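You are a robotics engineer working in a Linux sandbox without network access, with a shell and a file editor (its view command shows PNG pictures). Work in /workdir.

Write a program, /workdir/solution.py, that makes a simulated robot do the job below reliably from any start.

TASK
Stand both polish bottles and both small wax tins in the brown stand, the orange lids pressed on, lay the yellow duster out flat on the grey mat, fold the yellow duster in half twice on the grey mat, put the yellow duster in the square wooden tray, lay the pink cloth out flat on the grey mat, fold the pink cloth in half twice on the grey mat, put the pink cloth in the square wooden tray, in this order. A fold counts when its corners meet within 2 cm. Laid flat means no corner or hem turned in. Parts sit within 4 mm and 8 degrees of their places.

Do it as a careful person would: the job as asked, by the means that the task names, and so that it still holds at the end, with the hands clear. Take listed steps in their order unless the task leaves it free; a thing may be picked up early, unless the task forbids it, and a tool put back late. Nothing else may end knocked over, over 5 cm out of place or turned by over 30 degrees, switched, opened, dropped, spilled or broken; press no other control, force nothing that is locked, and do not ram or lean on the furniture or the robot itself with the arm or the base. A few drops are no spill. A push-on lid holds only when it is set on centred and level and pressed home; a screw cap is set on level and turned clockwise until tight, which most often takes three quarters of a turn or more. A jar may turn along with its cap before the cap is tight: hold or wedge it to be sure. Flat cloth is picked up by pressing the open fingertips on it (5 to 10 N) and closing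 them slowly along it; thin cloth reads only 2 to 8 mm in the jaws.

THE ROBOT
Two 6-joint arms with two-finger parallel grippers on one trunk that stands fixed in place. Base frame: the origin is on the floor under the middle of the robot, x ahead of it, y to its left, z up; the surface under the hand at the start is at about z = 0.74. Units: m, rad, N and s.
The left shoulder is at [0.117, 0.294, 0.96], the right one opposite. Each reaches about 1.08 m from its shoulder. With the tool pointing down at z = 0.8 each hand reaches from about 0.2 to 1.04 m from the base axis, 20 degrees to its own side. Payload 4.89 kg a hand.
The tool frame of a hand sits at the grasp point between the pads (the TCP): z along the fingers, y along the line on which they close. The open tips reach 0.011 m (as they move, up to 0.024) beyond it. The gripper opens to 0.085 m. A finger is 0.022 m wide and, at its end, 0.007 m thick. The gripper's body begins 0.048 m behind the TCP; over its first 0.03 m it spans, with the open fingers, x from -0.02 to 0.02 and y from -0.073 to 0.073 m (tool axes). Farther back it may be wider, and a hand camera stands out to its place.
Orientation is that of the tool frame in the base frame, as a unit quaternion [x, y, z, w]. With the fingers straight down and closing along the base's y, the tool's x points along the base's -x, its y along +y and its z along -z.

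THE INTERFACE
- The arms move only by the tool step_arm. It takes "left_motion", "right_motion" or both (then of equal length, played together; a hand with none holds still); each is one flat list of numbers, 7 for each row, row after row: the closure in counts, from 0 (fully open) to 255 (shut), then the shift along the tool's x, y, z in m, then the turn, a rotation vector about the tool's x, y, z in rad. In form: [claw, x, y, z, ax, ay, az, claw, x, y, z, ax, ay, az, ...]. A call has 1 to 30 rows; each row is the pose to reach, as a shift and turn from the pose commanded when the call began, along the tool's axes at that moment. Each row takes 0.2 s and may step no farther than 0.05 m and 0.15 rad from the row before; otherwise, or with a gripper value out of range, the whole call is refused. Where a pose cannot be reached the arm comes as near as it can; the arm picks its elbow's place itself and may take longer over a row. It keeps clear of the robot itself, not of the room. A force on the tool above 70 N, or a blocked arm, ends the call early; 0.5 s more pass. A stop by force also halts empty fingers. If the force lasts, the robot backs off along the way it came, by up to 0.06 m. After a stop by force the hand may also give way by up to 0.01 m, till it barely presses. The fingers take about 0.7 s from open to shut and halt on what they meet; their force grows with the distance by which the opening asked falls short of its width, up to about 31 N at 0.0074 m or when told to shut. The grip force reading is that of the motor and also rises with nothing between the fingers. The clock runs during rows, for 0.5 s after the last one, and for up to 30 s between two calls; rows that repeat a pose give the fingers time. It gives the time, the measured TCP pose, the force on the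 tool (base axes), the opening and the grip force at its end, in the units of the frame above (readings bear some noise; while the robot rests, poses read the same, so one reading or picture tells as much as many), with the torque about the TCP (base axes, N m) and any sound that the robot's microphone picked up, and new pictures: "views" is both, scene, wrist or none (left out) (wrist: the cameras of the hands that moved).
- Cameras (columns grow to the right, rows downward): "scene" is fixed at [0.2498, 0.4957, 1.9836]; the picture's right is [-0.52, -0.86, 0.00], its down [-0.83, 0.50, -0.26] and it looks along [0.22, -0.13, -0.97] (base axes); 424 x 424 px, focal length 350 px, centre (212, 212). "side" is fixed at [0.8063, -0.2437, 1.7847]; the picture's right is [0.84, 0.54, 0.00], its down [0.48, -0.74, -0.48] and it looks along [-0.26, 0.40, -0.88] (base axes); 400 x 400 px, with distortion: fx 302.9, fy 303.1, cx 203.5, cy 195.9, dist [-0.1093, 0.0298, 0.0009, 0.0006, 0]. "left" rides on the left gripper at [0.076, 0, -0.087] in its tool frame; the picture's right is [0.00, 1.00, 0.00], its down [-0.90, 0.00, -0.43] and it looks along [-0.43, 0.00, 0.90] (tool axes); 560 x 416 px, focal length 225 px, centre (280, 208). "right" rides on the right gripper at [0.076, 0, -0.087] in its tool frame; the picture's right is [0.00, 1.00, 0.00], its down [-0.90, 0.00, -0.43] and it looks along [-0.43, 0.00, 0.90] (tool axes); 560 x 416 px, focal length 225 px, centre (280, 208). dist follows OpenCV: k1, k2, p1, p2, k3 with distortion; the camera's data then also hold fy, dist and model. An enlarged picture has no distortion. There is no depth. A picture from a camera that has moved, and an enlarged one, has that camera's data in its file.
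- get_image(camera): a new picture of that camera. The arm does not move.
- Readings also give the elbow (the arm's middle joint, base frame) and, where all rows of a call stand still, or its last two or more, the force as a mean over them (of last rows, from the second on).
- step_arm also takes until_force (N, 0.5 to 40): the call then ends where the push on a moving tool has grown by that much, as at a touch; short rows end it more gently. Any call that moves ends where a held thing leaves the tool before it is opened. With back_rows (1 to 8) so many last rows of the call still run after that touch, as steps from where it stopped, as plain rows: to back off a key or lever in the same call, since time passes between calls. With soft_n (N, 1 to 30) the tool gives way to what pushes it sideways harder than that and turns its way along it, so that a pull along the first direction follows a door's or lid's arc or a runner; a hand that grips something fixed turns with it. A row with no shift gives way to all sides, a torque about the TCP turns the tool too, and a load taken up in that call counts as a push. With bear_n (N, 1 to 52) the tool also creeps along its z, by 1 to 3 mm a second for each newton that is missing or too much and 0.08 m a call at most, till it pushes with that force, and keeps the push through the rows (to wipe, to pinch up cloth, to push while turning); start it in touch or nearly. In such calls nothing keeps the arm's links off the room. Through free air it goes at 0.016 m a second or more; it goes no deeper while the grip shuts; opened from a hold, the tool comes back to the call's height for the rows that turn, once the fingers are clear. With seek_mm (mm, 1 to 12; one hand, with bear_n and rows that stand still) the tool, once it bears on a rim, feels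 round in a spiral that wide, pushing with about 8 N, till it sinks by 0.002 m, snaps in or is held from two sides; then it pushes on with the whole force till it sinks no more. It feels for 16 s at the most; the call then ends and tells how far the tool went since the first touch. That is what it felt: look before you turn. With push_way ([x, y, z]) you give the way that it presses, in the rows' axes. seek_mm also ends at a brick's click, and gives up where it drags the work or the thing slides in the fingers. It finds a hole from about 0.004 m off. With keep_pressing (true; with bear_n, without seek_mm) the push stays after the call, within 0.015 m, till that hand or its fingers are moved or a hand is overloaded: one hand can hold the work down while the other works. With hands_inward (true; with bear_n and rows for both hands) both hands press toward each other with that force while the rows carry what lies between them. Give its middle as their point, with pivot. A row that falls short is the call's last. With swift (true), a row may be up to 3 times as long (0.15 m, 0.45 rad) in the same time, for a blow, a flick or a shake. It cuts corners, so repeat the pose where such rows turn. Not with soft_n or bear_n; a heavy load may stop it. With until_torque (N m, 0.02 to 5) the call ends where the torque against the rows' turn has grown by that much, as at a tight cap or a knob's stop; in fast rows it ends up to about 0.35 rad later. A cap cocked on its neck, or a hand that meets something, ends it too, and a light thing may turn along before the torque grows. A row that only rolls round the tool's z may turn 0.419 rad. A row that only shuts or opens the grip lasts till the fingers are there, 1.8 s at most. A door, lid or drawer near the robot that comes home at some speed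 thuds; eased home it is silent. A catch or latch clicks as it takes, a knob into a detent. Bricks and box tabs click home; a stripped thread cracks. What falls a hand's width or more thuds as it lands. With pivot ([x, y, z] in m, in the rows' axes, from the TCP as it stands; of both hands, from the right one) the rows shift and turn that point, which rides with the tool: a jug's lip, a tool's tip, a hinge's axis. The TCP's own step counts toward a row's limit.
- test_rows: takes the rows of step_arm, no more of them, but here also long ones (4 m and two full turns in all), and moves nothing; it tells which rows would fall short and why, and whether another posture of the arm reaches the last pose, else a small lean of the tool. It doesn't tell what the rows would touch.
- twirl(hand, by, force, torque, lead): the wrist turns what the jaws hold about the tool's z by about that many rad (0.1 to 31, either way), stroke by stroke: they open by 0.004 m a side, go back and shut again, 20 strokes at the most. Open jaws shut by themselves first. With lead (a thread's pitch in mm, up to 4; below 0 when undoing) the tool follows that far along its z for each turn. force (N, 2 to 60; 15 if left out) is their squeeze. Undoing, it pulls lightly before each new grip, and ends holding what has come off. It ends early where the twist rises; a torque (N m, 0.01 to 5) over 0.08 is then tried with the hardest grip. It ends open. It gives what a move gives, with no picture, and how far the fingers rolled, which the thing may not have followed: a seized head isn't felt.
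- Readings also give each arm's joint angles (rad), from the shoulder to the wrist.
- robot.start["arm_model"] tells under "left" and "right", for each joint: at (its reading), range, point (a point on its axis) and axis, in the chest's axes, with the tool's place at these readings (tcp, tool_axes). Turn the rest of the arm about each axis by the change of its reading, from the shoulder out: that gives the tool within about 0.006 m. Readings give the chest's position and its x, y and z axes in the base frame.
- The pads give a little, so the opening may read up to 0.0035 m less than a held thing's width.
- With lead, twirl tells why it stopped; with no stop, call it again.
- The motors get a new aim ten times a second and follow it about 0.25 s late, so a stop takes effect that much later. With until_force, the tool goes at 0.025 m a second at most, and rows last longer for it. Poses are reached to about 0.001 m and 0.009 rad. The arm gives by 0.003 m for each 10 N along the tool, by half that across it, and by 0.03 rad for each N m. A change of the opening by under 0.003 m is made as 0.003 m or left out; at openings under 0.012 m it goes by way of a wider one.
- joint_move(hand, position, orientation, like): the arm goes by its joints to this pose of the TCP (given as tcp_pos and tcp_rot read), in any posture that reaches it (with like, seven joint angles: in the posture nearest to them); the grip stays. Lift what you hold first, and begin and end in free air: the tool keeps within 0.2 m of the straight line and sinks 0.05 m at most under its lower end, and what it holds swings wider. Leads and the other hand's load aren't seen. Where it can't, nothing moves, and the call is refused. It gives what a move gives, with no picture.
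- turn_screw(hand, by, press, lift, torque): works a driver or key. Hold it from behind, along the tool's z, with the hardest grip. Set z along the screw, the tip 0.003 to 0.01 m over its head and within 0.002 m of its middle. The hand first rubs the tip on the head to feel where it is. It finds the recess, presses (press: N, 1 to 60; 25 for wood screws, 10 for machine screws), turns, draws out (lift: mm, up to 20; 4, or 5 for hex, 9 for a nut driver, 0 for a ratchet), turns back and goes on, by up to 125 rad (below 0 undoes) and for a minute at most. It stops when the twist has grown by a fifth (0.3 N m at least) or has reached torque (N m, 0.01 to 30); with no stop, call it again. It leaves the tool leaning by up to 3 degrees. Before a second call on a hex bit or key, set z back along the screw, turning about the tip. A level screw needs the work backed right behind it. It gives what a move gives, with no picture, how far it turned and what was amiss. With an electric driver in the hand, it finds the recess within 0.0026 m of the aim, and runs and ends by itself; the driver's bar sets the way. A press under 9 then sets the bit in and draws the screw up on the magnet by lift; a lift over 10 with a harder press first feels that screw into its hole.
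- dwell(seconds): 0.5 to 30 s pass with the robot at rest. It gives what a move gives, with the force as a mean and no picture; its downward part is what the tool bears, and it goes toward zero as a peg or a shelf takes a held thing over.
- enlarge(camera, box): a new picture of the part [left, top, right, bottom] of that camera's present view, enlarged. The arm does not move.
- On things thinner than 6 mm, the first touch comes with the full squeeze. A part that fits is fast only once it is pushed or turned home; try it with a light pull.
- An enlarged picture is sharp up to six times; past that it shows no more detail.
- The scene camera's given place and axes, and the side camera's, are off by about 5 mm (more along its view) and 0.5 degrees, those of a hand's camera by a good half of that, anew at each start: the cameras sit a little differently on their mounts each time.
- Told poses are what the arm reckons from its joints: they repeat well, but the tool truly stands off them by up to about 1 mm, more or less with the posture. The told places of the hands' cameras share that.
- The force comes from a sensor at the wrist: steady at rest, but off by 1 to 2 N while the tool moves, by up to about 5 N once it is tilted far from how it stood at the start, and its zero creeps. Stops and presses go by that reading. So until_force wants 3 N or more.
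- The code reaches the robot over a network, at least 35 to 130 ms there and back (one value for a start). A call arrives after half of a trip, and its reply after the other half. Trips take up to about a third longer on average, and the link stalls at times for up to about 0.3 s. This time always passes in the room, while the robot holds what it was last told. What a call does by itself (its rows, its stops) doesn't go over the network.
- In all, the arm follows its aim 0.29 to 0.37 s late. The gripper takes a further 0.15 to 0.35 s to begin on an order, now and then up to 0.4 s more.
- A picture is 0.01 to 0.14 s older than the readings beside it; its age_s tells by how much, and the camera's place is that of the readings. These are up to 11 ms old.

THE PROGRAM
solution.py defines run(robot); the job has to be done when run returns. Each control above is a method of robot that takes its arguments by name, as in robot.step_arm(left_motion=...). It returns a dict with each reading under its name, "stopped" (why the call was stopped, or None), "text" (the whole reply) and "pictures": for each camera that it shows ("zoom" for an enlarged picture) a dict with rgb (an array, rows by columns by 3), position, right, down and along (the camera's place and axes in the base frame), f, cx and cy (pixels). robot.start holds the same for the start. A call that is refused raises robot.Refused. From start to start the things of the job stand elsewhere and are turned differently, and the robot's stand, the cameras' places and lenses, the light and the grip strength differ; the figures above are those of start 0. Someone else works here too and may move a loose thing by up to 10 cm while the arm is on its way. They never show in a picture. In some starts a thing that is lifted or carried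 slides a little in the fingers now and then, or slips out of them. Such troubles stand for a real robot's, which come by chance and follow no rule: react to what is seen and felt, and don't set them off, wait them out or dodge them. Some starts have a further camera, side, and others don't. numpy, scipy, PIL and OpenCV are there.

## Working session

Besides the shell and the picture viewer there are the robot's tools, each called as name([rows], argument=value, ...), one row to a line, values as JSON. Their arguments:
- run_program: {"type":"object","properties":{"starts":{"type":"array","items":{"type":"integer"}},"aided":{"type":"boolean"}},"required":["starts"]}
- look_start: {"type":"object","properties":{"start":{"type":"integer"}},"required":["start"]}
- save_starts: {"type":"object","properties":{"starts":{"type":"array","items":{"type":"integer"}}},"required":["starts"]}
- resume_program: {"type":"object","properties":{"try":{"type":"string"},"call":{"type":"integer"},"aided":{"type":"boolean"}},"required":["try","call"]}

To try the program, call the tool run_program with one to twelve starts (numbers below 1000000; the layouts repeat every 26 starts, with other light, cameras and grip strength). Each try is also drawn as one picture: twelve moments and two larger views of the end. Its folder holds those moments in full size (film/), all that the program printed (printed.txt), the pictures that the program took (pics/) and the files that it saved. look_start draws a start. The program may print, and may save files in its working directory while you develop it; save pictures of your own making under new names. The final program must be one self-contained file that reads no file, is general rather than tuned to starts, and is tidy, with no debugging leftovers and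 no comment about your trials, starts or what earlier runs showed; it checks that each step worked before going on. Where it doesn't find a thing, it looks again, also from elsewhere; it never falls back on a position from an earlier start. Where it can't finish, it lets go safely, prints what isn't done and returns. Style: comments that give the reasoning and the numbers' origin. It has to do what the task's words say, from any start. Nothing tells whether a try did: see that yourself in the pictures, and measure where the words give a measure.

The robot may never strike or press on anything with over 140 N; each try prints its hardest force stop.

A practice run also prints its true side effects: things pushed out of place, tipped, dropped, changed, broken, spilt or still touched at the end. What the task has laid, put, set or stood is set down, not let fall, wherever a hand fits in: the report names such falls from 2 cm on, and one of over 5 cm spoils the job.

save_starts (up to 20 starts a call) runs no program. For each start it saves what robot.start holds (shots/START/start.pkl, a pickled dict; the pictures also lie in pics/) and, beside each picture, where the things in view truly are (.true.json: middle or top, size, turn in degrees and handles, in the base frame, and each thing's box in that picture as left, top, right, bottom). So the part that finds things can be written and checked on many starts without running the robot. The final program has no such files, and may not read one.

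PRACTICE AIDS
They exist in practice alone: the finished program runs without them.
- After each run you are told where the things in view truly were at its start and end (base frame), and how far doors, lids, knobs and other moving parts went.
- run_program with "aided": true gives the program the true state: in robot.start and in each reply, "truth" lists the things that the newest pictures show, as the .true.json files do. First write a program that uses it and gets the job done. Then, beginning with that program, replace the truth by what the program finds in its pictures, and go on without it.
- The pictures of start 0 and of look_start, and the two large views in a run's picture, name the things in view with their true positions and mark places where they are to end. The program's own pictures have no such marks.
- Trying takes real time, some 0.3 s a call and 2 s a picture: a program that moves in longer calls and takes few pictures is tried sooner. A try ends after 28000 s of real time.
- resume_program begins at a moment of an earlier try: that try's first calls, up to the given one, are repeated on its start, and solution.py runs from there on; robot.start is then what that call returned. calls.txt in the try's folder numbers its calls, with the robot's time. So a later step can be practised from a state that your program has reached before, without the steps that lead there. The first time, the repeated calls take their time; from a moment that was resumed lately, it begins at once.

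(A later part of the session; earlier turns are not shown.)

View /workdir/tmp/m.png

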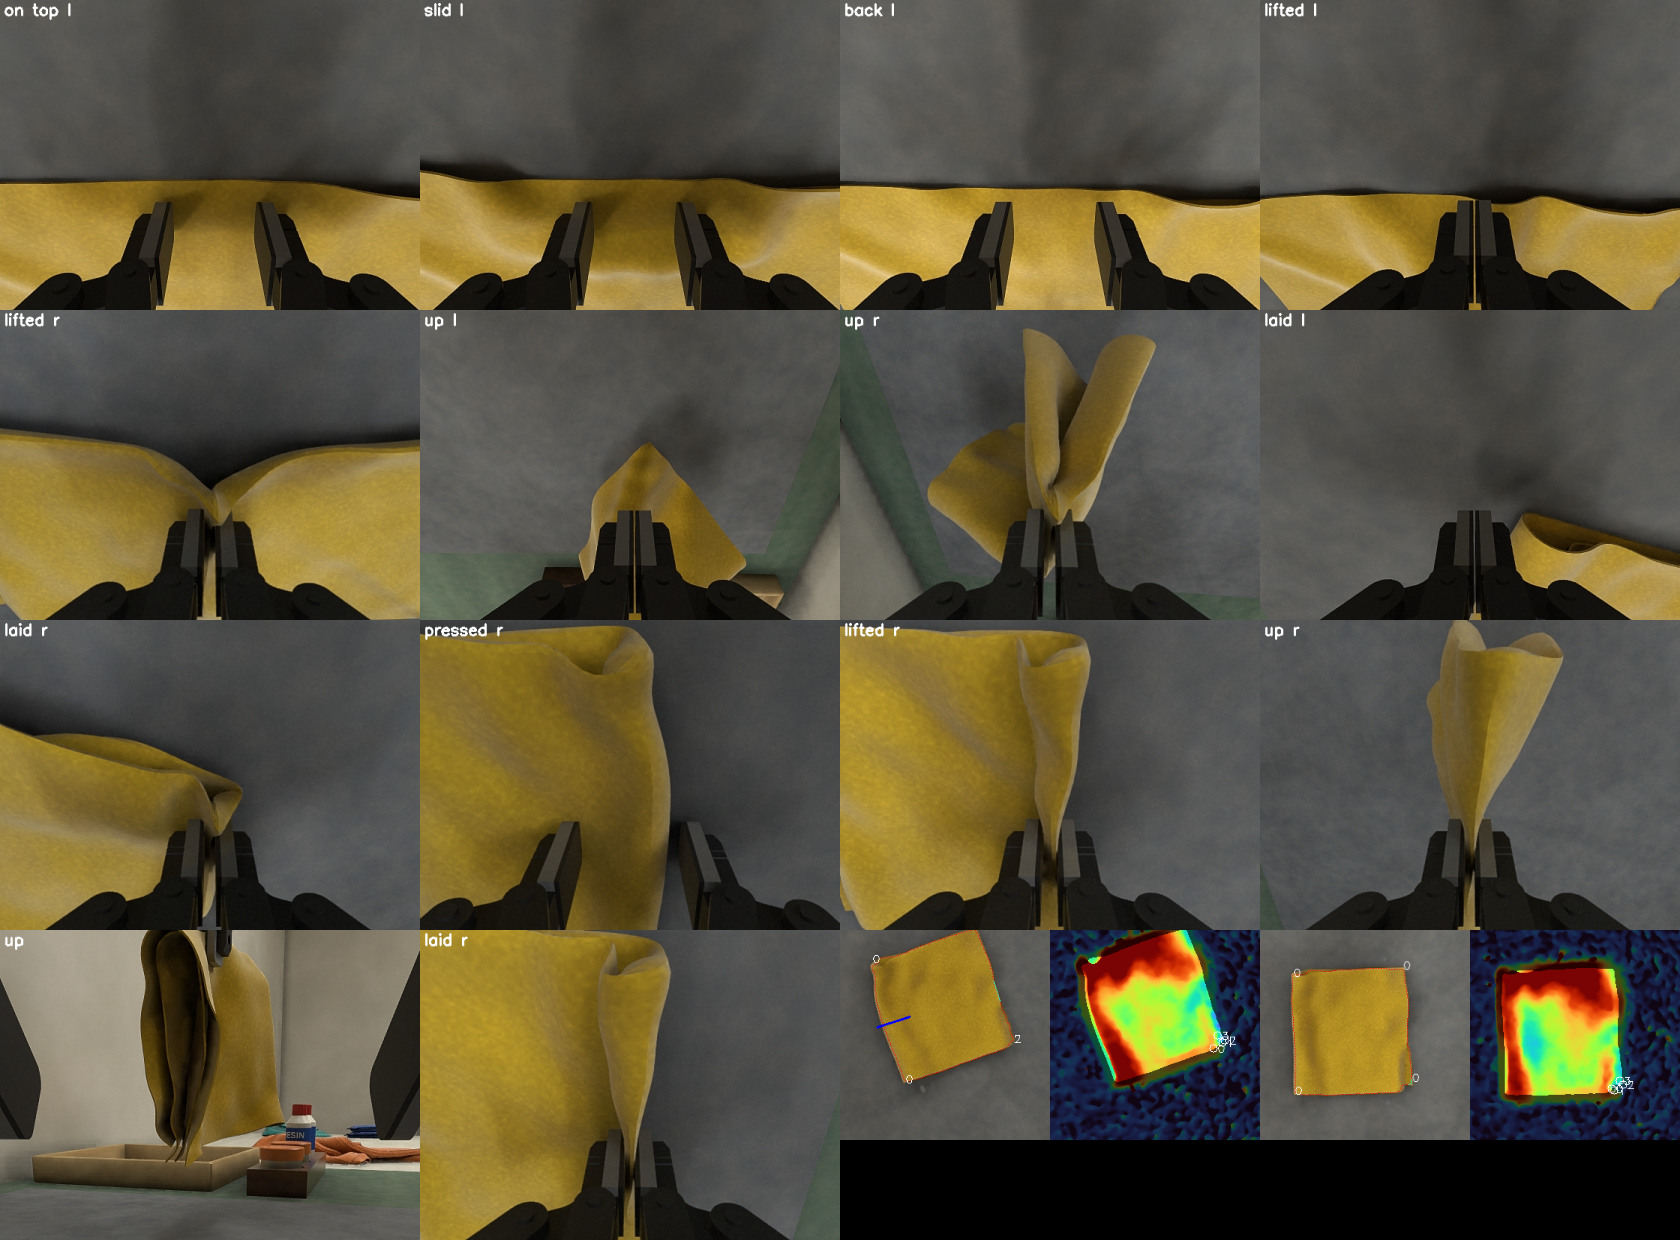

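```bash
cd /workdir
cat src/40_parts.py; cat exp/c3.py
```

```text
# ---------------------------------------------------------------------------------------------
# Bottles, tins and lids. They stand on the right of the bench, so this is the right hand's work.
# ---------------------------------------------------------------------------------------------
@dataclass(frozen=True)
class Kind:
    """A round thing, with its measures as taken from pictures."""
    name: str
    width: float
    height: float
    disc: float     # radius of its top face
    edge: tuple     # weights of log R, G, B that are higher on that face than round it
    hold: float     # the fingertips grip this far above its foot

    def colour(self, red, blue, light):
        """Its top face by log colour ratios; the limits lie midway to the other colours in view."""
        if self is BOTTLE:
            return (red > 0.55) & (blue > -0.3 * red)
        if self is TIN:
            return (red > -0.05) & (red < 0.31) & (blue < -0.3) & (light > -0.2)
        return (red > 0.33) & (blue < -0.3 * red) & (light > -0.5)


BOTTLE = Kind('bottle', 0.034, 0.087, 0.0095, (0, -1, 0), 0.033)
TIN = Kind('tin', 0.047, 0.036, 0.0232, (0.5, 0.5, 0), 0.022)
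LID = Kind('lid', 0.051, 0.0135, 0.0253, (1, 0, 0), 0.003)

STAND_HALF = np.array([0.126, 0.033])
STAND_Z = TABLE_Z + 0.030
HOLES = ((BOTTLE, -0.0996), (BOTTLE, -0.0416), (TIN, 0.022), (TIN, 0.091))    # along the stand
HOLE_PLAY = 0.001       # a hole's radius exceeds its part's by this much
# The height of a part's foot once it is in place, as felt on setting it down.
SEAT = {BOTTLE: TABLE_Z + 0.014, TIN: TABLE_Z + 0.014, LID: TABLE_Z + 0.040}
JOBS = [(kind, hole) for hole, (kind, _) in enumerate(HOLES)] + [(LID, 2), (LID, 3)]


def find_discs(view, grey, kind, z, grid):
    """Middles of round patches of the kind's colour and size on the level z, best first."""
    patch = grid.draw(view, kind.colour(*view.chroma(grey)) * view.free(), z)
    n = int((kind.disc + 0.012) / grid.cell)
    radius = grid.cell * np.hypot(*np.mgrid[-n:n + 1, -n:n + 1])
    inside, ring = radius < kind.disc - 0.002, (radius > kind.disc + 0.004) & (radius < n * grid.cell)
    score = cv2.filter2D(patch, -1, inside / inside.sum() - ring / ring.sum())
    found = []
    while True:
        _, best, _, cell = cv2.minMaxLoc(score)
        if best < 0.6:
            return found
        found.append(grid.xy(cell))
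        cv2.circle(score, cell, n, 0, -1)


def fit_rim(view, centre, z, radius, edge, search=0.004):
    """The middle of a round edge near centre, half of which at least has to show."""
    image = cv2.GaussianBlur(np.log(view.rgb.astype(np.float32) + 10) @ np.float32(edge), (0, 0), 1.0)
    rays = way(np.linspace(0, 2 * np.pi, 72, endpoint=False)).T
    for reach in (search, 0.002):
        radii = radius + np.arange(-reach, reach, 0.0001)
        points = centre + rays[:, None] * radii[:, None]
        pixels = view.pixel(np.dstack([points, np.full(points.shape[:2], z)])).astype(np.float32)
        profile = cv2.remap(image, pixels, None, cv2.INTER_LINEAR, borderMode=cv2.BORDER_REPLICATE)
        fall = cv2.GaussianBlur(-np.gradient(profile, axis=1), (9, 1), 2)
        rim = points[np.arange(len(rays)), fall.argmax(axis=1)]
        fit = least_squares(lambda c: np.linalg.norm(rim - c[:2], axis=1) - c[2], np.r_[centre, radius],
                            loss='cauchy', f_scale=0.0003)
        centre, radius = fit.x[:2], fit.x[2]
    if np.mean(np.abs(fit.fun) < 0.0005) < 0.5:
        raise Trouble('a rim could not be made out')
    return centre


def find_stand(view, grey, near):
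    """The stand's middle and the direction from its small holes to its large ones."""
    grid = Grid(near, 0.27, 0.002)
    red, blue, light = view.chroma(grey)
    brown = grid.draw(view, (red > 0.08) * (blue > -0.45) * (light < 0.1) * view.free(), STAND_Z)
    return find_box(grid, brown, STAND_HALF, 0.01)


class Parts:
    hand = RIGHT

    def __init__(self, rig):
        self.rig = rig
        self.grey = rig.grey[self.hand]
        self.area = rig.mat + [-0.16, -0.39]    # the bench's front right quarter
        self.stand, self.along = self.area + [0.14, 0], None
        self.filled = [None] * len(HOLES)       # what shows on top in each hole
        self.snapped = set()                    # holes whose lid was heard to snap on
        self.fast = set()                       # holes whose lid has been pressed and felt to be home
        self.loose = {}

    def run(self, rounds=16):
        """Works through the jobs, each time doing the first that the pictures show to be open."""
        for _ in range(rounds):
            try:
                self.check_stand()
                job = next((job for job in JOBS if not self.done(*job)), None)
                note('job', self.rig.state['time'], job and (job[0].name, job[1]), [k and k.name for k in self.filled])  # dev
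                if job is None:
                    return
                kind, hole = job
                if self.filled[hole] is LID:
                    self.press_lid(hole)
                else:
                    self.fetch(kind, hole)
            except Trouble as trouble:
                note('TROUBLE', trouble)  # dev
                self.let_go()
        raise Trouble('the stand is not filled')

    def done(self, kind, hole):
        if kind is LID:
            return self.filled[hole] is LID and hole in self.fast
        return self.filled[hole] is not None

    # ----- seeing

    def hole(self, index):
        return self.stand + HOLES[index][1] * self.along

    def on_stand(self, xy):
        d = xy - self.stand
        return bool(np.all(np.abs([d @ self.along, d @ across(self.along)]) < STAND_HALF + 0.01))

    def check_stand(self):
        """Finds the stand from straight above and sees what stands in each of its holes."""
        rig, centre = self.rig, self.stand
        for shift in ((0, 0), (0, 0), (-0.1, 0), (0.1, 0), (0, 0.15), (0, 0)):
            centre = self.stand + shift
            rig.travel({self.hand: rig.vantage(self.hand, centre, 0.40, np.pi / 2)}, JAW, hold=2)
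            view = rig.look_at(self.hand, centre, 0.17, STAND_Z)
            self.stand, self.along = find_stand(view, self.grey, centre) or (self.stand, None)
            if self.along is not None and dist(self.stand, centre) < 0.025:
                break
        else:
            raise Trouble('the stand was not found')
        for index, (part, _) in enumerate(HOLES):
            self.filled[index] = None
            for kind in (part, LID) if part is TIN else (part,):
                tops = find_discs(view, self.grey, kind, SEAT[kind] + kind.height, Grid(self.hole(index), 0.05, 0.001))
                note('  hole', index, kind.name, [xy - self.hole(index) for xy in tops])  # dev
                if any(dist(xy, self.hole(index)) < 0.007 for xy in tops):
                    self.filled[index] = kind
        self.fast &= {index for index, kind in enumerate(self.filled) if kind is LID}

    def find_loose(self, wanted):
        """Maps the loose parts, from further places till one of the wanted kind shows."""
        rig = self.rig
        self.loose = {kind: [] for kind in SEAT}
        for shift in ((0, 0), (-0.06, -0.12), (-0.05, 0.15), (0.12, -0.1), (0.15, 0.25), (0.3, 0), (0, 0.4)):
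            centre = self.area + shift
            rig.travel({self.hand: rig.vantage(self.hand, centre, 0.42, heading(self.hand, centre))}, hold=2)
            view = rig.look_at(self.hand, centre, 0.26)
            for kind, found in self.loose.items():
                for xy in find_discs(view, self.grey, kind, TABLE_Z + kind.height, Grid(centre, 0.3, 0.002)):
                    new = all(dist(xy, old) > 0.025 for old in found)
                    if new and rig.on_bench(xy) and not self.on_stand(xy):
                        found.append(xy)
            note('loose', {k.name: v for k, v in self.loose.items()})  # dev
            if self.loose[wanted]:
                return self.loose[wanted]
        raise Trouble('no %s was found' % wanted.name)

    def over_head(self, centre, z, height, yaw):
        """The pose with the camera straight over centre, where an error in z shifts nothing."""
        return within_reach(self.hand, pose(centre + CAMERA_AT[0] * way(yaw), z + height + CAMERA_AT[2], yaw))

    def spot(self, kind, near, z):
        """The middle of a part's top by its colour, from where the hand stands."""
        view = self.rig.look_at(self.hand, near, 0.045, z)
        found = find_discs(view, self.grey, kind, z, Grid(near, 0.06, 0.001))
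        if not found:
            raise Trouble('the %s is not where it was' % kind.name)
        return view, min(found, key=lambda xy: dist(xy, near))

    def measure(self, kind, near, z):
        """The same by its rim, to a fraction of a millimetre."""
        view, xy = self.spot(kind, near, z)
        return fit_rim(view, xy, z, kind.disc, kind.edge)

    def obstacles(self):
        """(place, radius, top) of all that stands in this part of the bench."""
        things = [(xy, kind.width / 2, TABLE_Z + kind.height) for kind, found in self.loose.items() for xy in found]
        things += [(self.stand + s * self.along, STAND_HALF[1] + 0.005, STAND_Z) for s in np.linspace(-0.1, 0.1, 9)]
        return things + [(self.hole(index), kind.width / 2, SEAT[kind] + kind.height)
                         for index, kind in enumerate(self.filled) if kind]

    def room(self, kind, xy, yaw, spread):
        """For the hand with this part at each xy and yaw: the level gap between each of its
        members and each obstacle, and the height of the part's foot at which one passes the other."""
        grip = kind.hold + tip_reach(kind.width)
        # Part, fingertips, knuckles, camera: offset ahead, offset aside, radius, underside over the foot.
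        members = np.array([(0, 0, kind.width / 2, 0), (-0.08, 0, 0.035, grip + 0.06)]
                           + [(0, s * (kind.width / 2 + spread), 0.011, kind.hold) for s in (-1, 1)]
                           + [(0, s * 0.055, 0.018, grip + 0.015) for s in (-1, 1)])
        things = np.array([(*place, radius, top) for place, radius, top in self.obstacles()])
        ahead = way(np.atleast_1d(yaw))
        places = (np.reshape(xy, (-1, 1, 2)) + members[:, :1] * ahead.T[:, None]
                  + members[:, 1:2] * across(ahead).T[:, None])
        gaps = np.linalg.norm(places[:, :, None] - things[:, :2], axis=-1) - members[:, 2:3] - things[:, 2]
        return gaps, things[:, 3] - members[:, 3:]

    # ----- handling

    def grip_turn(self, kind, xy):
        """The turn of the hand that keeps it clearest of the neighbours."""
        yaws = heading(self.hand, xy) + np.linspace(-1.8, 1.8, 37)
        gaps, passes = self.room(kind, xy, yaws, 0.012)
        room = np.where(passes > TABLE_Z, gaps, 1)[:, 1:].min(axis=(1, 2))
        return yaws[np.argmax(np.minimum(room, 0.02) - 0.002 * np.abs(yaws - np.pi / 2))]

    def pick(self, kind, xy):
        """Grips the part and returns its place, and that of its foot in the tool's axes."""
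        rig, hand = self.rig, self.hand
        top = TABLE_Z + kind.height
        self.loose[kind] = [place for place in self.loose[kind] if dist(place, xy) > 0.02]
        yaw = self.grip_turn(kind, xy)
        rig.travel({hand: self.over_head(xy, top, 0.24 - kind.height * 0.8, yaw)}, floor=0.89, hold=2)
        xy = self.measure(kind, xy, top)
        rig.move({hand: [at_height(pose(xy, 0, yaw), rig.pose(hand)[2]), pose(xy, top + 0.035, yaw)]},
                 kind.width + 0.016, hold=2)
        # One more look just before the fingers go down, since someone may have moved it meanwhile.
        if dist(self.spot(kind, xy, top)[1], xy) > 0.007:
            raise Trouble('the %s has been moved' % kind.name)
        if rig.move({hand: pose(xy, TABLE_Z + kind.hold + tip_reach(kind.width), yaw)}, step=0.005, until_force=6):
            raise Trouble('the fingers met something on the way down')
        rig.set_gap([hand], kind.width - 0.012, hold=1)
        self.check_grip(kind)
        foot = (np.r_[xy, TABLE_Z] - rig.pose(hand)[:3]) @ rig.axes(hand)
        return xy, foot * [1, 0, 1]     # the jaws have centred it

    def check_grip(self, kind):
        if not -0.005 < self.rig.gap(self.hand) - kind.width < 0.002:
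            raise Trouble('the %s is not in the fingers' % kind.name)

    def holding(self, foot, xy, z, yaw):
        """The pose that has the held part's foot at xy and z."""
        q = pose(xy, z, yaw)
        return q - np.r_[frames(q)[0] @ foot, 0, 0, 0]

    def carry(self, kind, foot, goal, yaw):
        """Takes the held part over the goal, round tall things and 12 mm above the others: a
        bottle that drops from much higher falls over."""
        here = self.rig.pose(self.hand)
        best = (np.inf, None)
        for via in Grid((here[:2] + goal) / 2, 0.135, 0.03).points().reshape(-1, 2):
            line = np.vstack([np.linspace(here[:2], via, 25), np.linspace(via, goal, 25)])
            run = np.r_[0, np.cumsum(np.linalg.norm(np.diff(line, axis=0), axis=1))]
            yaws = np.interp(run, [0, 0.7 * run[-1] + 1e-6], [here[3], yaw])
            gaps, passes = self.room(kind, line, yaws, 0.004)
            needed = np.where(gaps < 0.008, passes, 0).max(axis=(1, 2)).clip(MAT_Z) + 0.012
            heights = (needed - 2 * np.abs(run[:, None] - run)).max(axis=1)     # ramps, not steps
            cost = np.sum((heights[1:] - TABLE_Z) * np.diff(run))
            if cost < best[0] and self.rig.on_bench(via):
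                best = (cost, np.column_stack([line, heights, yaws]))
        path = [self.holding(foot, p[:2], p[2], p[3]) for p in best[1]]
        self.rig.move({self.hand: thin_out(path, 0.018)}, step=0.025, hold=1)
        self.check_grip(kind)

    def fetch(self, kind, hole):
        rig, hand = self.rig, self.hand
        yaw = bearing(self.along)   # the jaws close across the stand, where nothing is beside them
        rim = SEAT[TIN] + TIN.height if kind is LID else STAND_Z
        rig.travel({hand: self.over_head(self.hole(hole), rim, 0.2, yaw)}, floor=0.88, hold=2)
        if kind is LID:
            goal = self.measure(TIN, self.hole(hole), rim)
        else:
            goal = fit_rim(rig.look_at(hand, self.hole(hole), 0.04, rim), self.hole(hole), rim,
                           kind.width / 2 + HOLE_PLAY, (-0.33, -0.33, -0.33), 0.006)
        origin, foot = self.pick(kind, min(self.find_loose(kind), key=lambda xy: dist(xy, goal)))
        self.dbg(kind, foot, 'picked')  # dev
        picked_yaw, snaps = rig.pose(hand)[3], rig.snaps
        self.carry(kind, foot, goal, yaw)
        self.dbg(kind, foot, 'over')  # dev
        if not self.seat(kind, self.holding(foot, goal, SEAT[kind], yaw)):
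            # It has shifted in the fingers, or the stand has; set it down and begin afresh.
            self.carry(kind, foot, origin, picked_yaw)
            rig.move({hand: self.holding(foot, origin, TABLE_Z - 0.01, picked_yaw)}, step=0.003, until_force=4)
        self.let_go()
        if rig.snaps > snaps:
            self.snapped.add(hole)

    def seat(self, kind, home):
        """Lowers the held part till it is home, feeling round if it lands on the rim."""
        rig, hand = self.rig, self.hand
        touched = rig.move({hand: raised(home, -0.006)}, step=0.002, until_force=4)
        self.check_grip(kind)
        note('  touch', bool(touched), rig.pose(hand)[2] - home[2])  # dev
        if touched and kind is LID:
            # A lid goes on with about 10 N; the fingers would slide on it at twice that.
            rig.move({hand: rig.pose(hand)}, hold=8, bear_n=12)
            note('  pressed', rig.pose(hand)[2] - home[2])  # dev
        if touched and rig.pose(hand)[2] > home[2] + 0.005:
            rig.move({hand: rig.pose(hand)}, hold=4, bear_n=12 if kind is LID else 8, seek_mm=5)
            note('  sought', rig.pose(hand)[:3] - home[:3])  # dev
        if touched and rig.pose(hand)[2] < home[2] + 0.005:
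            return True
        rig.move({hand: at_height(rig.pose(hand), home[2] + 0.045)}, step=0.02)
        return False

    def press_lid(self, hole):
        """Presses a lid with both fingertips. It is home once it lies low and has snapped, or
        has taken more than the 30 N that a push fit needs at most."""
        rig, hand = self.rig, self.hand
        top, yaw, gap = SEAT[LID] + LID.height, bearing(self.along), 0.025
        rig.travel({hand: self.over_head(self.hole(hole), top, 0.18, yaw)}, gap, floor=0.88, hold=2)
        home = pose(self.measure(LID, self.hole(hole), top), top + tip_reach(gap), yaw)
        rig.move({hand: [at_height(home, rig.pose(hand)[2]), raised(home, 0.02)]})
        if rig.move({hand: raised(home, -0.006)}, step=0.002, until_force=4):
            snaps = rig.snaps
            for force in (20, 32, 42):
                rig.move({hand: rig.pose(hand)}, hold=10, bear_n=force)
                note('  lid', rig.pose(hand)[2] - home[2], rig.force(hand), rig.snaps)  # dev
                if rig.snaps > snaps or hole in self.snapped:
                    break
            if rig.pose(hand)[2] < home[2] + 0.002:
                self.fast.add(hole)
        rig.withdraw([hand], 0.07)

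    def let_go(self):
        """Opens just enough to be clear of what is between the fingers and leaves straight up."""
        rig, hand = self.rig, self.hand
        if rig.pose(hand)[2] < 0.88:
            rig.set_gap([hand], min(JAW, max(rig.gap(hand) + 0.014, rig.opening[hand] + 0.026)))
            rig.withdraw([hand], 0.89 - rig.pose(hand)[2])

    def dbg(self, kind, foot, tag):  # dev
        rig = self.rig  # dev
        rig.look(self.hand, [190, 170, 370, 416])  # dev
        for t in rig.truth or []:  # dev
            if 'centre' in t and 'size' in t and abs(t['size'][2] - kind.height) < 0.002:  # dev
                d = (np.array(t['centre']) - rig.pose(self.hand)[:3]) @ rig.axes(self.hand) - foot + [0, 0, kind.height / 2]  # dev
                if np.linalg.norm(d) < 0.04: note('  inhand', tag, d * 1000, t['tilt'], rig.gap(self.hand))  # dev


def run(robot):
    rig = Rig(robot)
    h = int(round(robot.start['pictures']['scene']['position'][0] * 1e4))
    rng = np.random.default_rng(h)
    rig.survey()
    pickle.dump((rig.mount, rig.grey, rig.mat), open('rig.pkl', 'wb'))
    rig.travel({LEFT: rig.park(LEFT)})
    parts = Parts(rig)
    try:
        parts.run(10)
    except Trouble as e:
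        note('PARTSFAILED', e)
    note('parts done', rig.state['time'], time.time() - _T0)
    rig.keep_clear_of('stand', parts.stand, parts.along if parts.along is not None else way(np.pi / 2), STAND_HALF, SEAT[LID] + LID.height)
    rig.keep_clear_of('bottles', parts.stand + [0, -0.07], way(np.pi / 2), (0.05, 0.02), SEAT[BOTTLE] + BOTTLE.height)
    tray, hands = Tray(rig), Hands(rig)
    tray.find()
    note('tray', tray.middle, tray.along, [t for t in rig.truth if 'tray' in t['name']])
    for n, fabric in enumerate((YELLOW, PINK)):
        if time.time() - _T0 > 2300: break
        V.update(clamp=bool(rng.random() < 0.6), deep=float(rng.choice([0.031, 0.04])), fold1='AB'[int(rng.random() < 0.6)], fold2='cd'[int(rng.random() < 0.6)], stow='km'[int(rng.random() < 0.4)], peek=False)
        note('CLOTH', fabric.name, V)
        c = Cloth(rig, hands, tray, fabric)
        stage = 0
        try:
            c.locate()
        except Trouble as e:
            note('FAILED', e); continue
        for r in range(20):
            if time.time() - _T0 > 3300: break
            try:
                scan = c.scan()
                V['peek'] = scan.area > 0.8 * SHORT * LONG or stage > 0
                if stage == 0:
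                    flat = c.is_flat(scan)
                    if flat: note('FLAT')
                    if flat or (r >= 9 and scan.area > 0.93 * SHORT * LONG):
                        (c.fold_once if V['fold1'] == 'B' else c.fold_once_a)(scan); stage = 1
                    elif r >= 13: break
                    else: c.flatten(scan)
                elif stage == 1:
                    c.fold_again(scan); stage = 2
                elif stage == 2 and c.errors and c.errors[1] < 0.03:
                    c.stow(scan, c.site - [0.03, 0.02], way(0), MAT_Z); stage = 3
                    V['stow'] = 'km'[V['stow'] == 'k']
                elif stage in (2, 3):
                    tray.find()
                    c.stow(scan, tray.middle, tray.along, TRAY_FLOOR + n * 0.008); stage = 4
                else:
                    break
            except Trouble as e:
                note('TROUBLE', e)
                hands.let_go(c.site)
                if 'clear way' in str(e) or 'reach' in str(e):
                    if stage == 1: V['fold2'] = 'd'
                    if stage > 1: V['stow'] = 'm'
        if stage < 4: break
    note('end', rig.state['time'], time.time() - _T0)
```

```bash
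cd /workdir; for s in 2 10 0; do echo == $s; sed -n '1,/^scan y 1/p' runs/017_start$s/log.txt | cut -c1-230 | head -60; done
```

```text
== 2
mat [0.552 0.506] 0.11197483751913367
mount [ 4.5969  0.6078  1.8718  2.2668  1.0895 -3.529 ] 769 0.0014818066388368467 0.000134521939062604
mat [0.556 0.506] 0.11813439910345101
mount [-1.6573  2.7592  1.6011 -1.2932  0.8516  2.6883] 1107 0.0013935345590114223 0.00019063105359529153
box (0.8397460579872131, array([0.54 , 0.094]), array([0., 1.]))
  hole 0 bottle []
  hole 1 bottle []
  hole 2 tin []
  hole 2 lid []
  hole 3 tin []
  hole 3 lid []
job 45.3 ('bottle', 0) [None, None, None, None]
loose {'bottle': [array([0.446, 0.034]), array([0.43, 0.2 ])], 'tin': [array([ 0.422, -0.044]), array([ 0.302, -0.016]), array([0.63 , 0.208])], 'lid': [array([0.37 , 0.122]), array([0.354, 0.214])]}
  inhand picked [ 0.1736 -0.3797 -0.4976] 0 0.0335
  inhand over [ 0.0396 -0.2564  0.3985] 1 0.0335
  touch True -7.427229897771781e-08
box (0.8320435881614685, array([0.54 , 0.094]), array([0., 1.]))
  hole 0 bottle [array([ 0.   , -0.001])]
  hole 1 bottle []
  hole 2 tin []
  hole 2 lid []
  hole 3 tin []
  hole 3 lid []
job 72.6 ('bottle', 1) ['bottle', None, None, None]
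loose {'bottle': [array([0.43 , 0.198])], 'tin': [array([ 0.422, -0.044]), array([ 0.302, -0.016]), array([0.63 , 0.206])], 'lid': [array([0.37 , 0.122]), array([0.354, 0.212])]}
  inhand picked [-0.3913 -0.5047  0.4974] 0 0.0339
  inhand over [-0.2865  0.4738 -0.3993] 1 0.0339
  touch True 1.2242151447017235e-06
box (0.8935127258300781, array([0.54 , 0.094]), array([0., 1.]))
  hole 0 bottle [array([ 0.   , -0.001])]
  hole 1 bottle [array([-0.001, -0.001])]
  hole 2 tin []
  hole 2 lid []
  hole 3 tin []
  hole 3 lid []
job 100.8 ('tin', 2) ['bottle', 'bottle', None, None]
loose {'bottle': [], 'tin': [array([ 0.42 , -0.044]), array([ 0.302, -0.016]), array([0.63 , 0.208])], 'lid': [array([0.37 , 0.122]), array([0.354, 0.212])]}
TROUBLE the tin is not where it was
box (0.8865998387336731, array([0.54 , 0.094]), array([0., 1.]))
  hole 0 bottle [array([ 0.   , -0.001])]
  hole 1 bottle [array([-0.001, -0.001])]
  hole 2 tin []
  hole 2 lid []
  hole 3 tin []
  hole 3 lid []
job 112.5 ('tin', 2) ['bottle', 'bottle', None, None]
loose {'bottle': [], 'tin': [array([ 0.422, -0.044]), array([ 0.302, -0.016]), array([0.628, 0.206])], 'lid': [array([0.37 , 0.122]), array([0.354, 0.212])]}
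TROUBLE the tin is not where it was
box (0.9133608341217041, array([0.54 , 0.094]), array([0., 1.]))
  hole 0 bottle [array([-0.001, -0.001])]
  hole 1 bottle [array([-0.001, -0.001])]
  hole 2 tin []
  hole 2 lid []
  hole 3 tin []
  hole 3 lid []
job 124.2 ('tin', 2) ['bottle', 'bottle', None, None]
loose {'bottle': [], 'tin': [array([ 0.422, -0.044]), array([ 0.302, -0.016]), array([0.628, 0.206])], 'lid': [array([0.37 , 0.122]), array([0.354, 0.212])]}
TROUBLE the tin is not where it was
box (0.8500625491142273, array([0.54 , 0.094]), array([0., 1.]))
  hole 0 bottle [array([ 0.   , -0.001])]
== 10
mat [0.552 0.454] 0.11388938845568941
mount [-0.0934 -2.9629  5.8072  0.1347 -0.2595  2.2493] 810 0.0006538928747175654 0.00015443043334129047
mat [0.556 0.454] 0.11995830972686068
mount [-0.6044 -5.2073  2.7465  1.7913 -0.4285 -3.5619] 879 0.0018161761522294262 0.00016609204239326214
box (0.6890379190444946, array([0.54 , 0.044]), array([0., 1.]))
  hole 0 bottle []
  hole 1 bottle []
  hole 2 tin []
  hole 2 lid []
  hole 3 tin []
  hole 3 lid []
job 45.2 ('bottle', 0) [None, None, None, None]
loose {'bottle': [array([0.456, 0.028]), array([ 0.328, -0.098])], 'tin': [array([0.306, 0.07 ]), array([ 0.326, -0.028]), array([0.616, 0.138])], 'lid': [array([0.412, 0.134]), array([0.314, 0.142])]}
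  inhand picked [-0.1658 -0.4021  0.5013] 0 0.0336
  inhand over [0.1982 0.1022 0.2035] 0 0.0336
  touch True 1.3295132332835635e-06
box (0.8997318148612976, array([0.54 , 0.044]), array([0., 1.]))
  hole 0 bottle [array([ 0.   , -0.001])]
  hole 1 bottle []
  hole 2 tin []
  hole 2 lid []
  hole 3 tin []
  hole 3 lid []
job 73.1 ('bottle', 1) ['bottle', None, None, None]
loose {'bottle': [array([ 0.328, -0.096])], 'tin': [array([0.306, 0.07 ]), array([ 0.326, -0.026]), array([0.616, 0.138])], 'lid': [array([0.412, 0.134]), array([0.314, 0.142])]}
  inhand picked [ 0.1512 -0.1753  0.4989] 0 0.034
  inhand over [ 0.4153 -0.1433 -0.1988] 0 0.034
  touch True 1.571633066799194e-06
box (0.7639184594154358, array([0.54 , 0.046]), array([0., 1.]))
  hole 0 bottle [array([ 0.   , -0.003])]
  hole 1 bottle [array([ 0.   , -0.003])]
  hole 2 tin []
  hole 2 lid []
  hole 3 tin []
  hole 3 lid []
job 102.0 ('tin', 2) ['bottle', 'bottle', None, None]
loose {'bottle': [], 'tin': [array([0.306, 0.07 ]), array([ 0.326, -0.028]), array([0.618, 0.138])], 'lid': [array([0.412, 0.134]), array([0.314, 0.142])]}
TROUBLE the tin is not where it was
box (0.7918480038642883, array([0.54 , 0.044]), array([0., 1.]))
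  hole 0 bottle [array([ 0.   , -0.001])]
  hole 1 bottle [array([ 0.   , -0.002])]
  hole 2 tin []
  hole 2 lid []
  hole 3 tin []
  hole 3 lid []
job 114.4 ('tin', 2) ['bottle', 'bottle', None, None]
loose {'bottle': [], 'tin': [array([0.306, 0.07 ]), array([ 0.326, -0.028])], 'lid': [array([0.412, 0.134]), array([0.314, 0.142])]}
  inhand picked [ 0.0521 -0.7238 -0.0023] 0 0.0468
  !! 131.3 ['stopped in row 10 (right hand): the held thing left the tool; the commanded pose is now the measured one']
TROUBLE stopped in row 10 (right hand): the held thing left the tool; the commanded pose is now the measured one
box (0.7943795919418335, array([0.54 , 0.044]), array([0., 1.]))
  hole 0 bottle [array([ 0.   , -0.001])]
  hole 1 bottle [array([ 0.001, -0.002])]
  hole 2 tin []
  hole 2 lid []
  hole 3 tin []
  hole 3 lid []
job 136.3 ('tin', 2) ['bottle', 'bottle', None, None]
loose {'bottle': [], 'tin': [array([0.306, 0.07 ]), array([0.424, 0.03 ]), array([0.618, 0.138])], 'lid': [array([0.412, 0.134]), array([0.314, 0.144])]}
TROUBLE the tin is not where it was
== 0
mat [0.612 0.402] 0.09956324919489504
mount [-3.0213  3.3697  3.3242 -2.3831 -0.0186 10.4861] 830 0.0029749586999415767 0.00011937369168785184
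mat [0.604 0.406] 0.1264771420233729
mount [-3.7635  3.3698  6.8199  0.9419 -0.6626 -3.6246] 813 0.0017038158237934198 0.00017604793116943185
box (0.6656630039215088, array([ 0.59 , -0.006]), array([0., 1.]))
  hole 0 bottle []
  hole 1 bottle []
  hole 2 tin []
  hole 2 lid []
  hole 3 tin []
  hole 3 lid []
job 42.3 ('bottle', 0) [None, None, None, None]
loose {'bottle': [array([0.402, 0.02 ]), array([ 0.404, -0.044])], 'tin': [array([ 0.46 , -0.108]), array([0.388, 0.098])], 'lid': [array([ 0.502, -0.018]), array([0.486, 0.12 ])]}
  inhand picked [ 0.2339 -0.4891 -0.4872] 0 0.0333
  inhand over [ 0.6888 -0.5295 14.3094] 1 0.0333
  touch True 0.00040840656304030887
box (0.6804577708244324, array([ 0.62 , -0.008]), array([-0.2079,  0.9781]))
box (0.7728753685951233, array([ 0.62 , -0.008]), array([-0.2079,  0.9781]))
  hole 0 bottle [array([-0.05 ,  0.002])]
  hole 1 bottle []
  hole 2 tin []
  hole 2 lid []
  hole 3 tin []
  hole 3 lid []
job 71.3 ('bottle', 0) [None, None, None, None]
loose {'bottle': [array([0.402, 0.02 ]), array([ 0.586, -0.104])], 'tin': [array([ 0.46 , -0.108]), array([0.388, 0.098])], 'lid': [array([ 0.502, -0.018]), array([0.486, 0.12 ])]}
  inhand picked [ 0.4895 -0.591   0.4995] 0 0.0336
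  inhand over [ 0.8525 -0.1144 -0.0958] 1 0.0336
  touch True -9.723926006532935e-05
box (0.6868153214454651, array([ 0.62 , -0.008]), array([-0.2079,  0.9781]))
  hole 0 bottle [array([0., 0.])]
  hole 1 bottle []
  hole 2 tin []
  hole 2 lid []
  hole 3 tin []
  hole 3 lid []
job 97.5 ('bottle', 1) ['bottle', None, None, None]
loose {'bottle': [array([0.404, 0.02 ])], 'tin': [array([ 0.46 , -0.108]), array([0.388, 0.098])], 'lid': [array([ 0.502, -0.018]), array([0.486, 0.12 ])]}
  inhand picked [0.7879 0.039  0.5036] 0 0.0339
  inhand over [ 0.4767 -0.1795  0.4031] 1 0.0339
  touch True 0.014201268853793803
  !! 138.1 ['the right tool went since the first touch: [-0.0054, 0.002, 0.0]']
  sought [-0.0052  0.0023  0.0002]
box (0.7247230410575867, array([ 0.618, -0.006]), array([-0.1305,  0.9914]))
  hole 0 bottle [array([0.001, 0.   ])]
  hole 1 bottle [array([0.   , 0.001])]
  hole 2 tin []
  hole 2 lid []
  hole 3 tin []
  hole 3 lid []
job 143.0 ('tin', 2) ['bottle', 'bottle', None, None]
loose {'bottle': [], 'tin': [array([ 0.46 , -0.108]), array([0.388, 0.098])], 'lid': [array([ 0.502, -0.018]), array([0.486, 0.12 ])]}
  inhand picked [ 0.3455 -0.6979  0.0009] 0 0.0465
  inhand over [ 0.1362 -0.4723  0.302 ] 1 0.0465
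  touch True 0.0005006711803067221
box (0.6279591917991638, array([ 0.618, -0.004]), array([-0.1305,  0.9914]))
  hole 0 bottle [array([ 0.001, -0.002])]
  hole 1 bottle [array([ 0.   , -0.002])]
  hole 2 tin [array([ 0.   , -0.002])]
  hole 2 lid []
```

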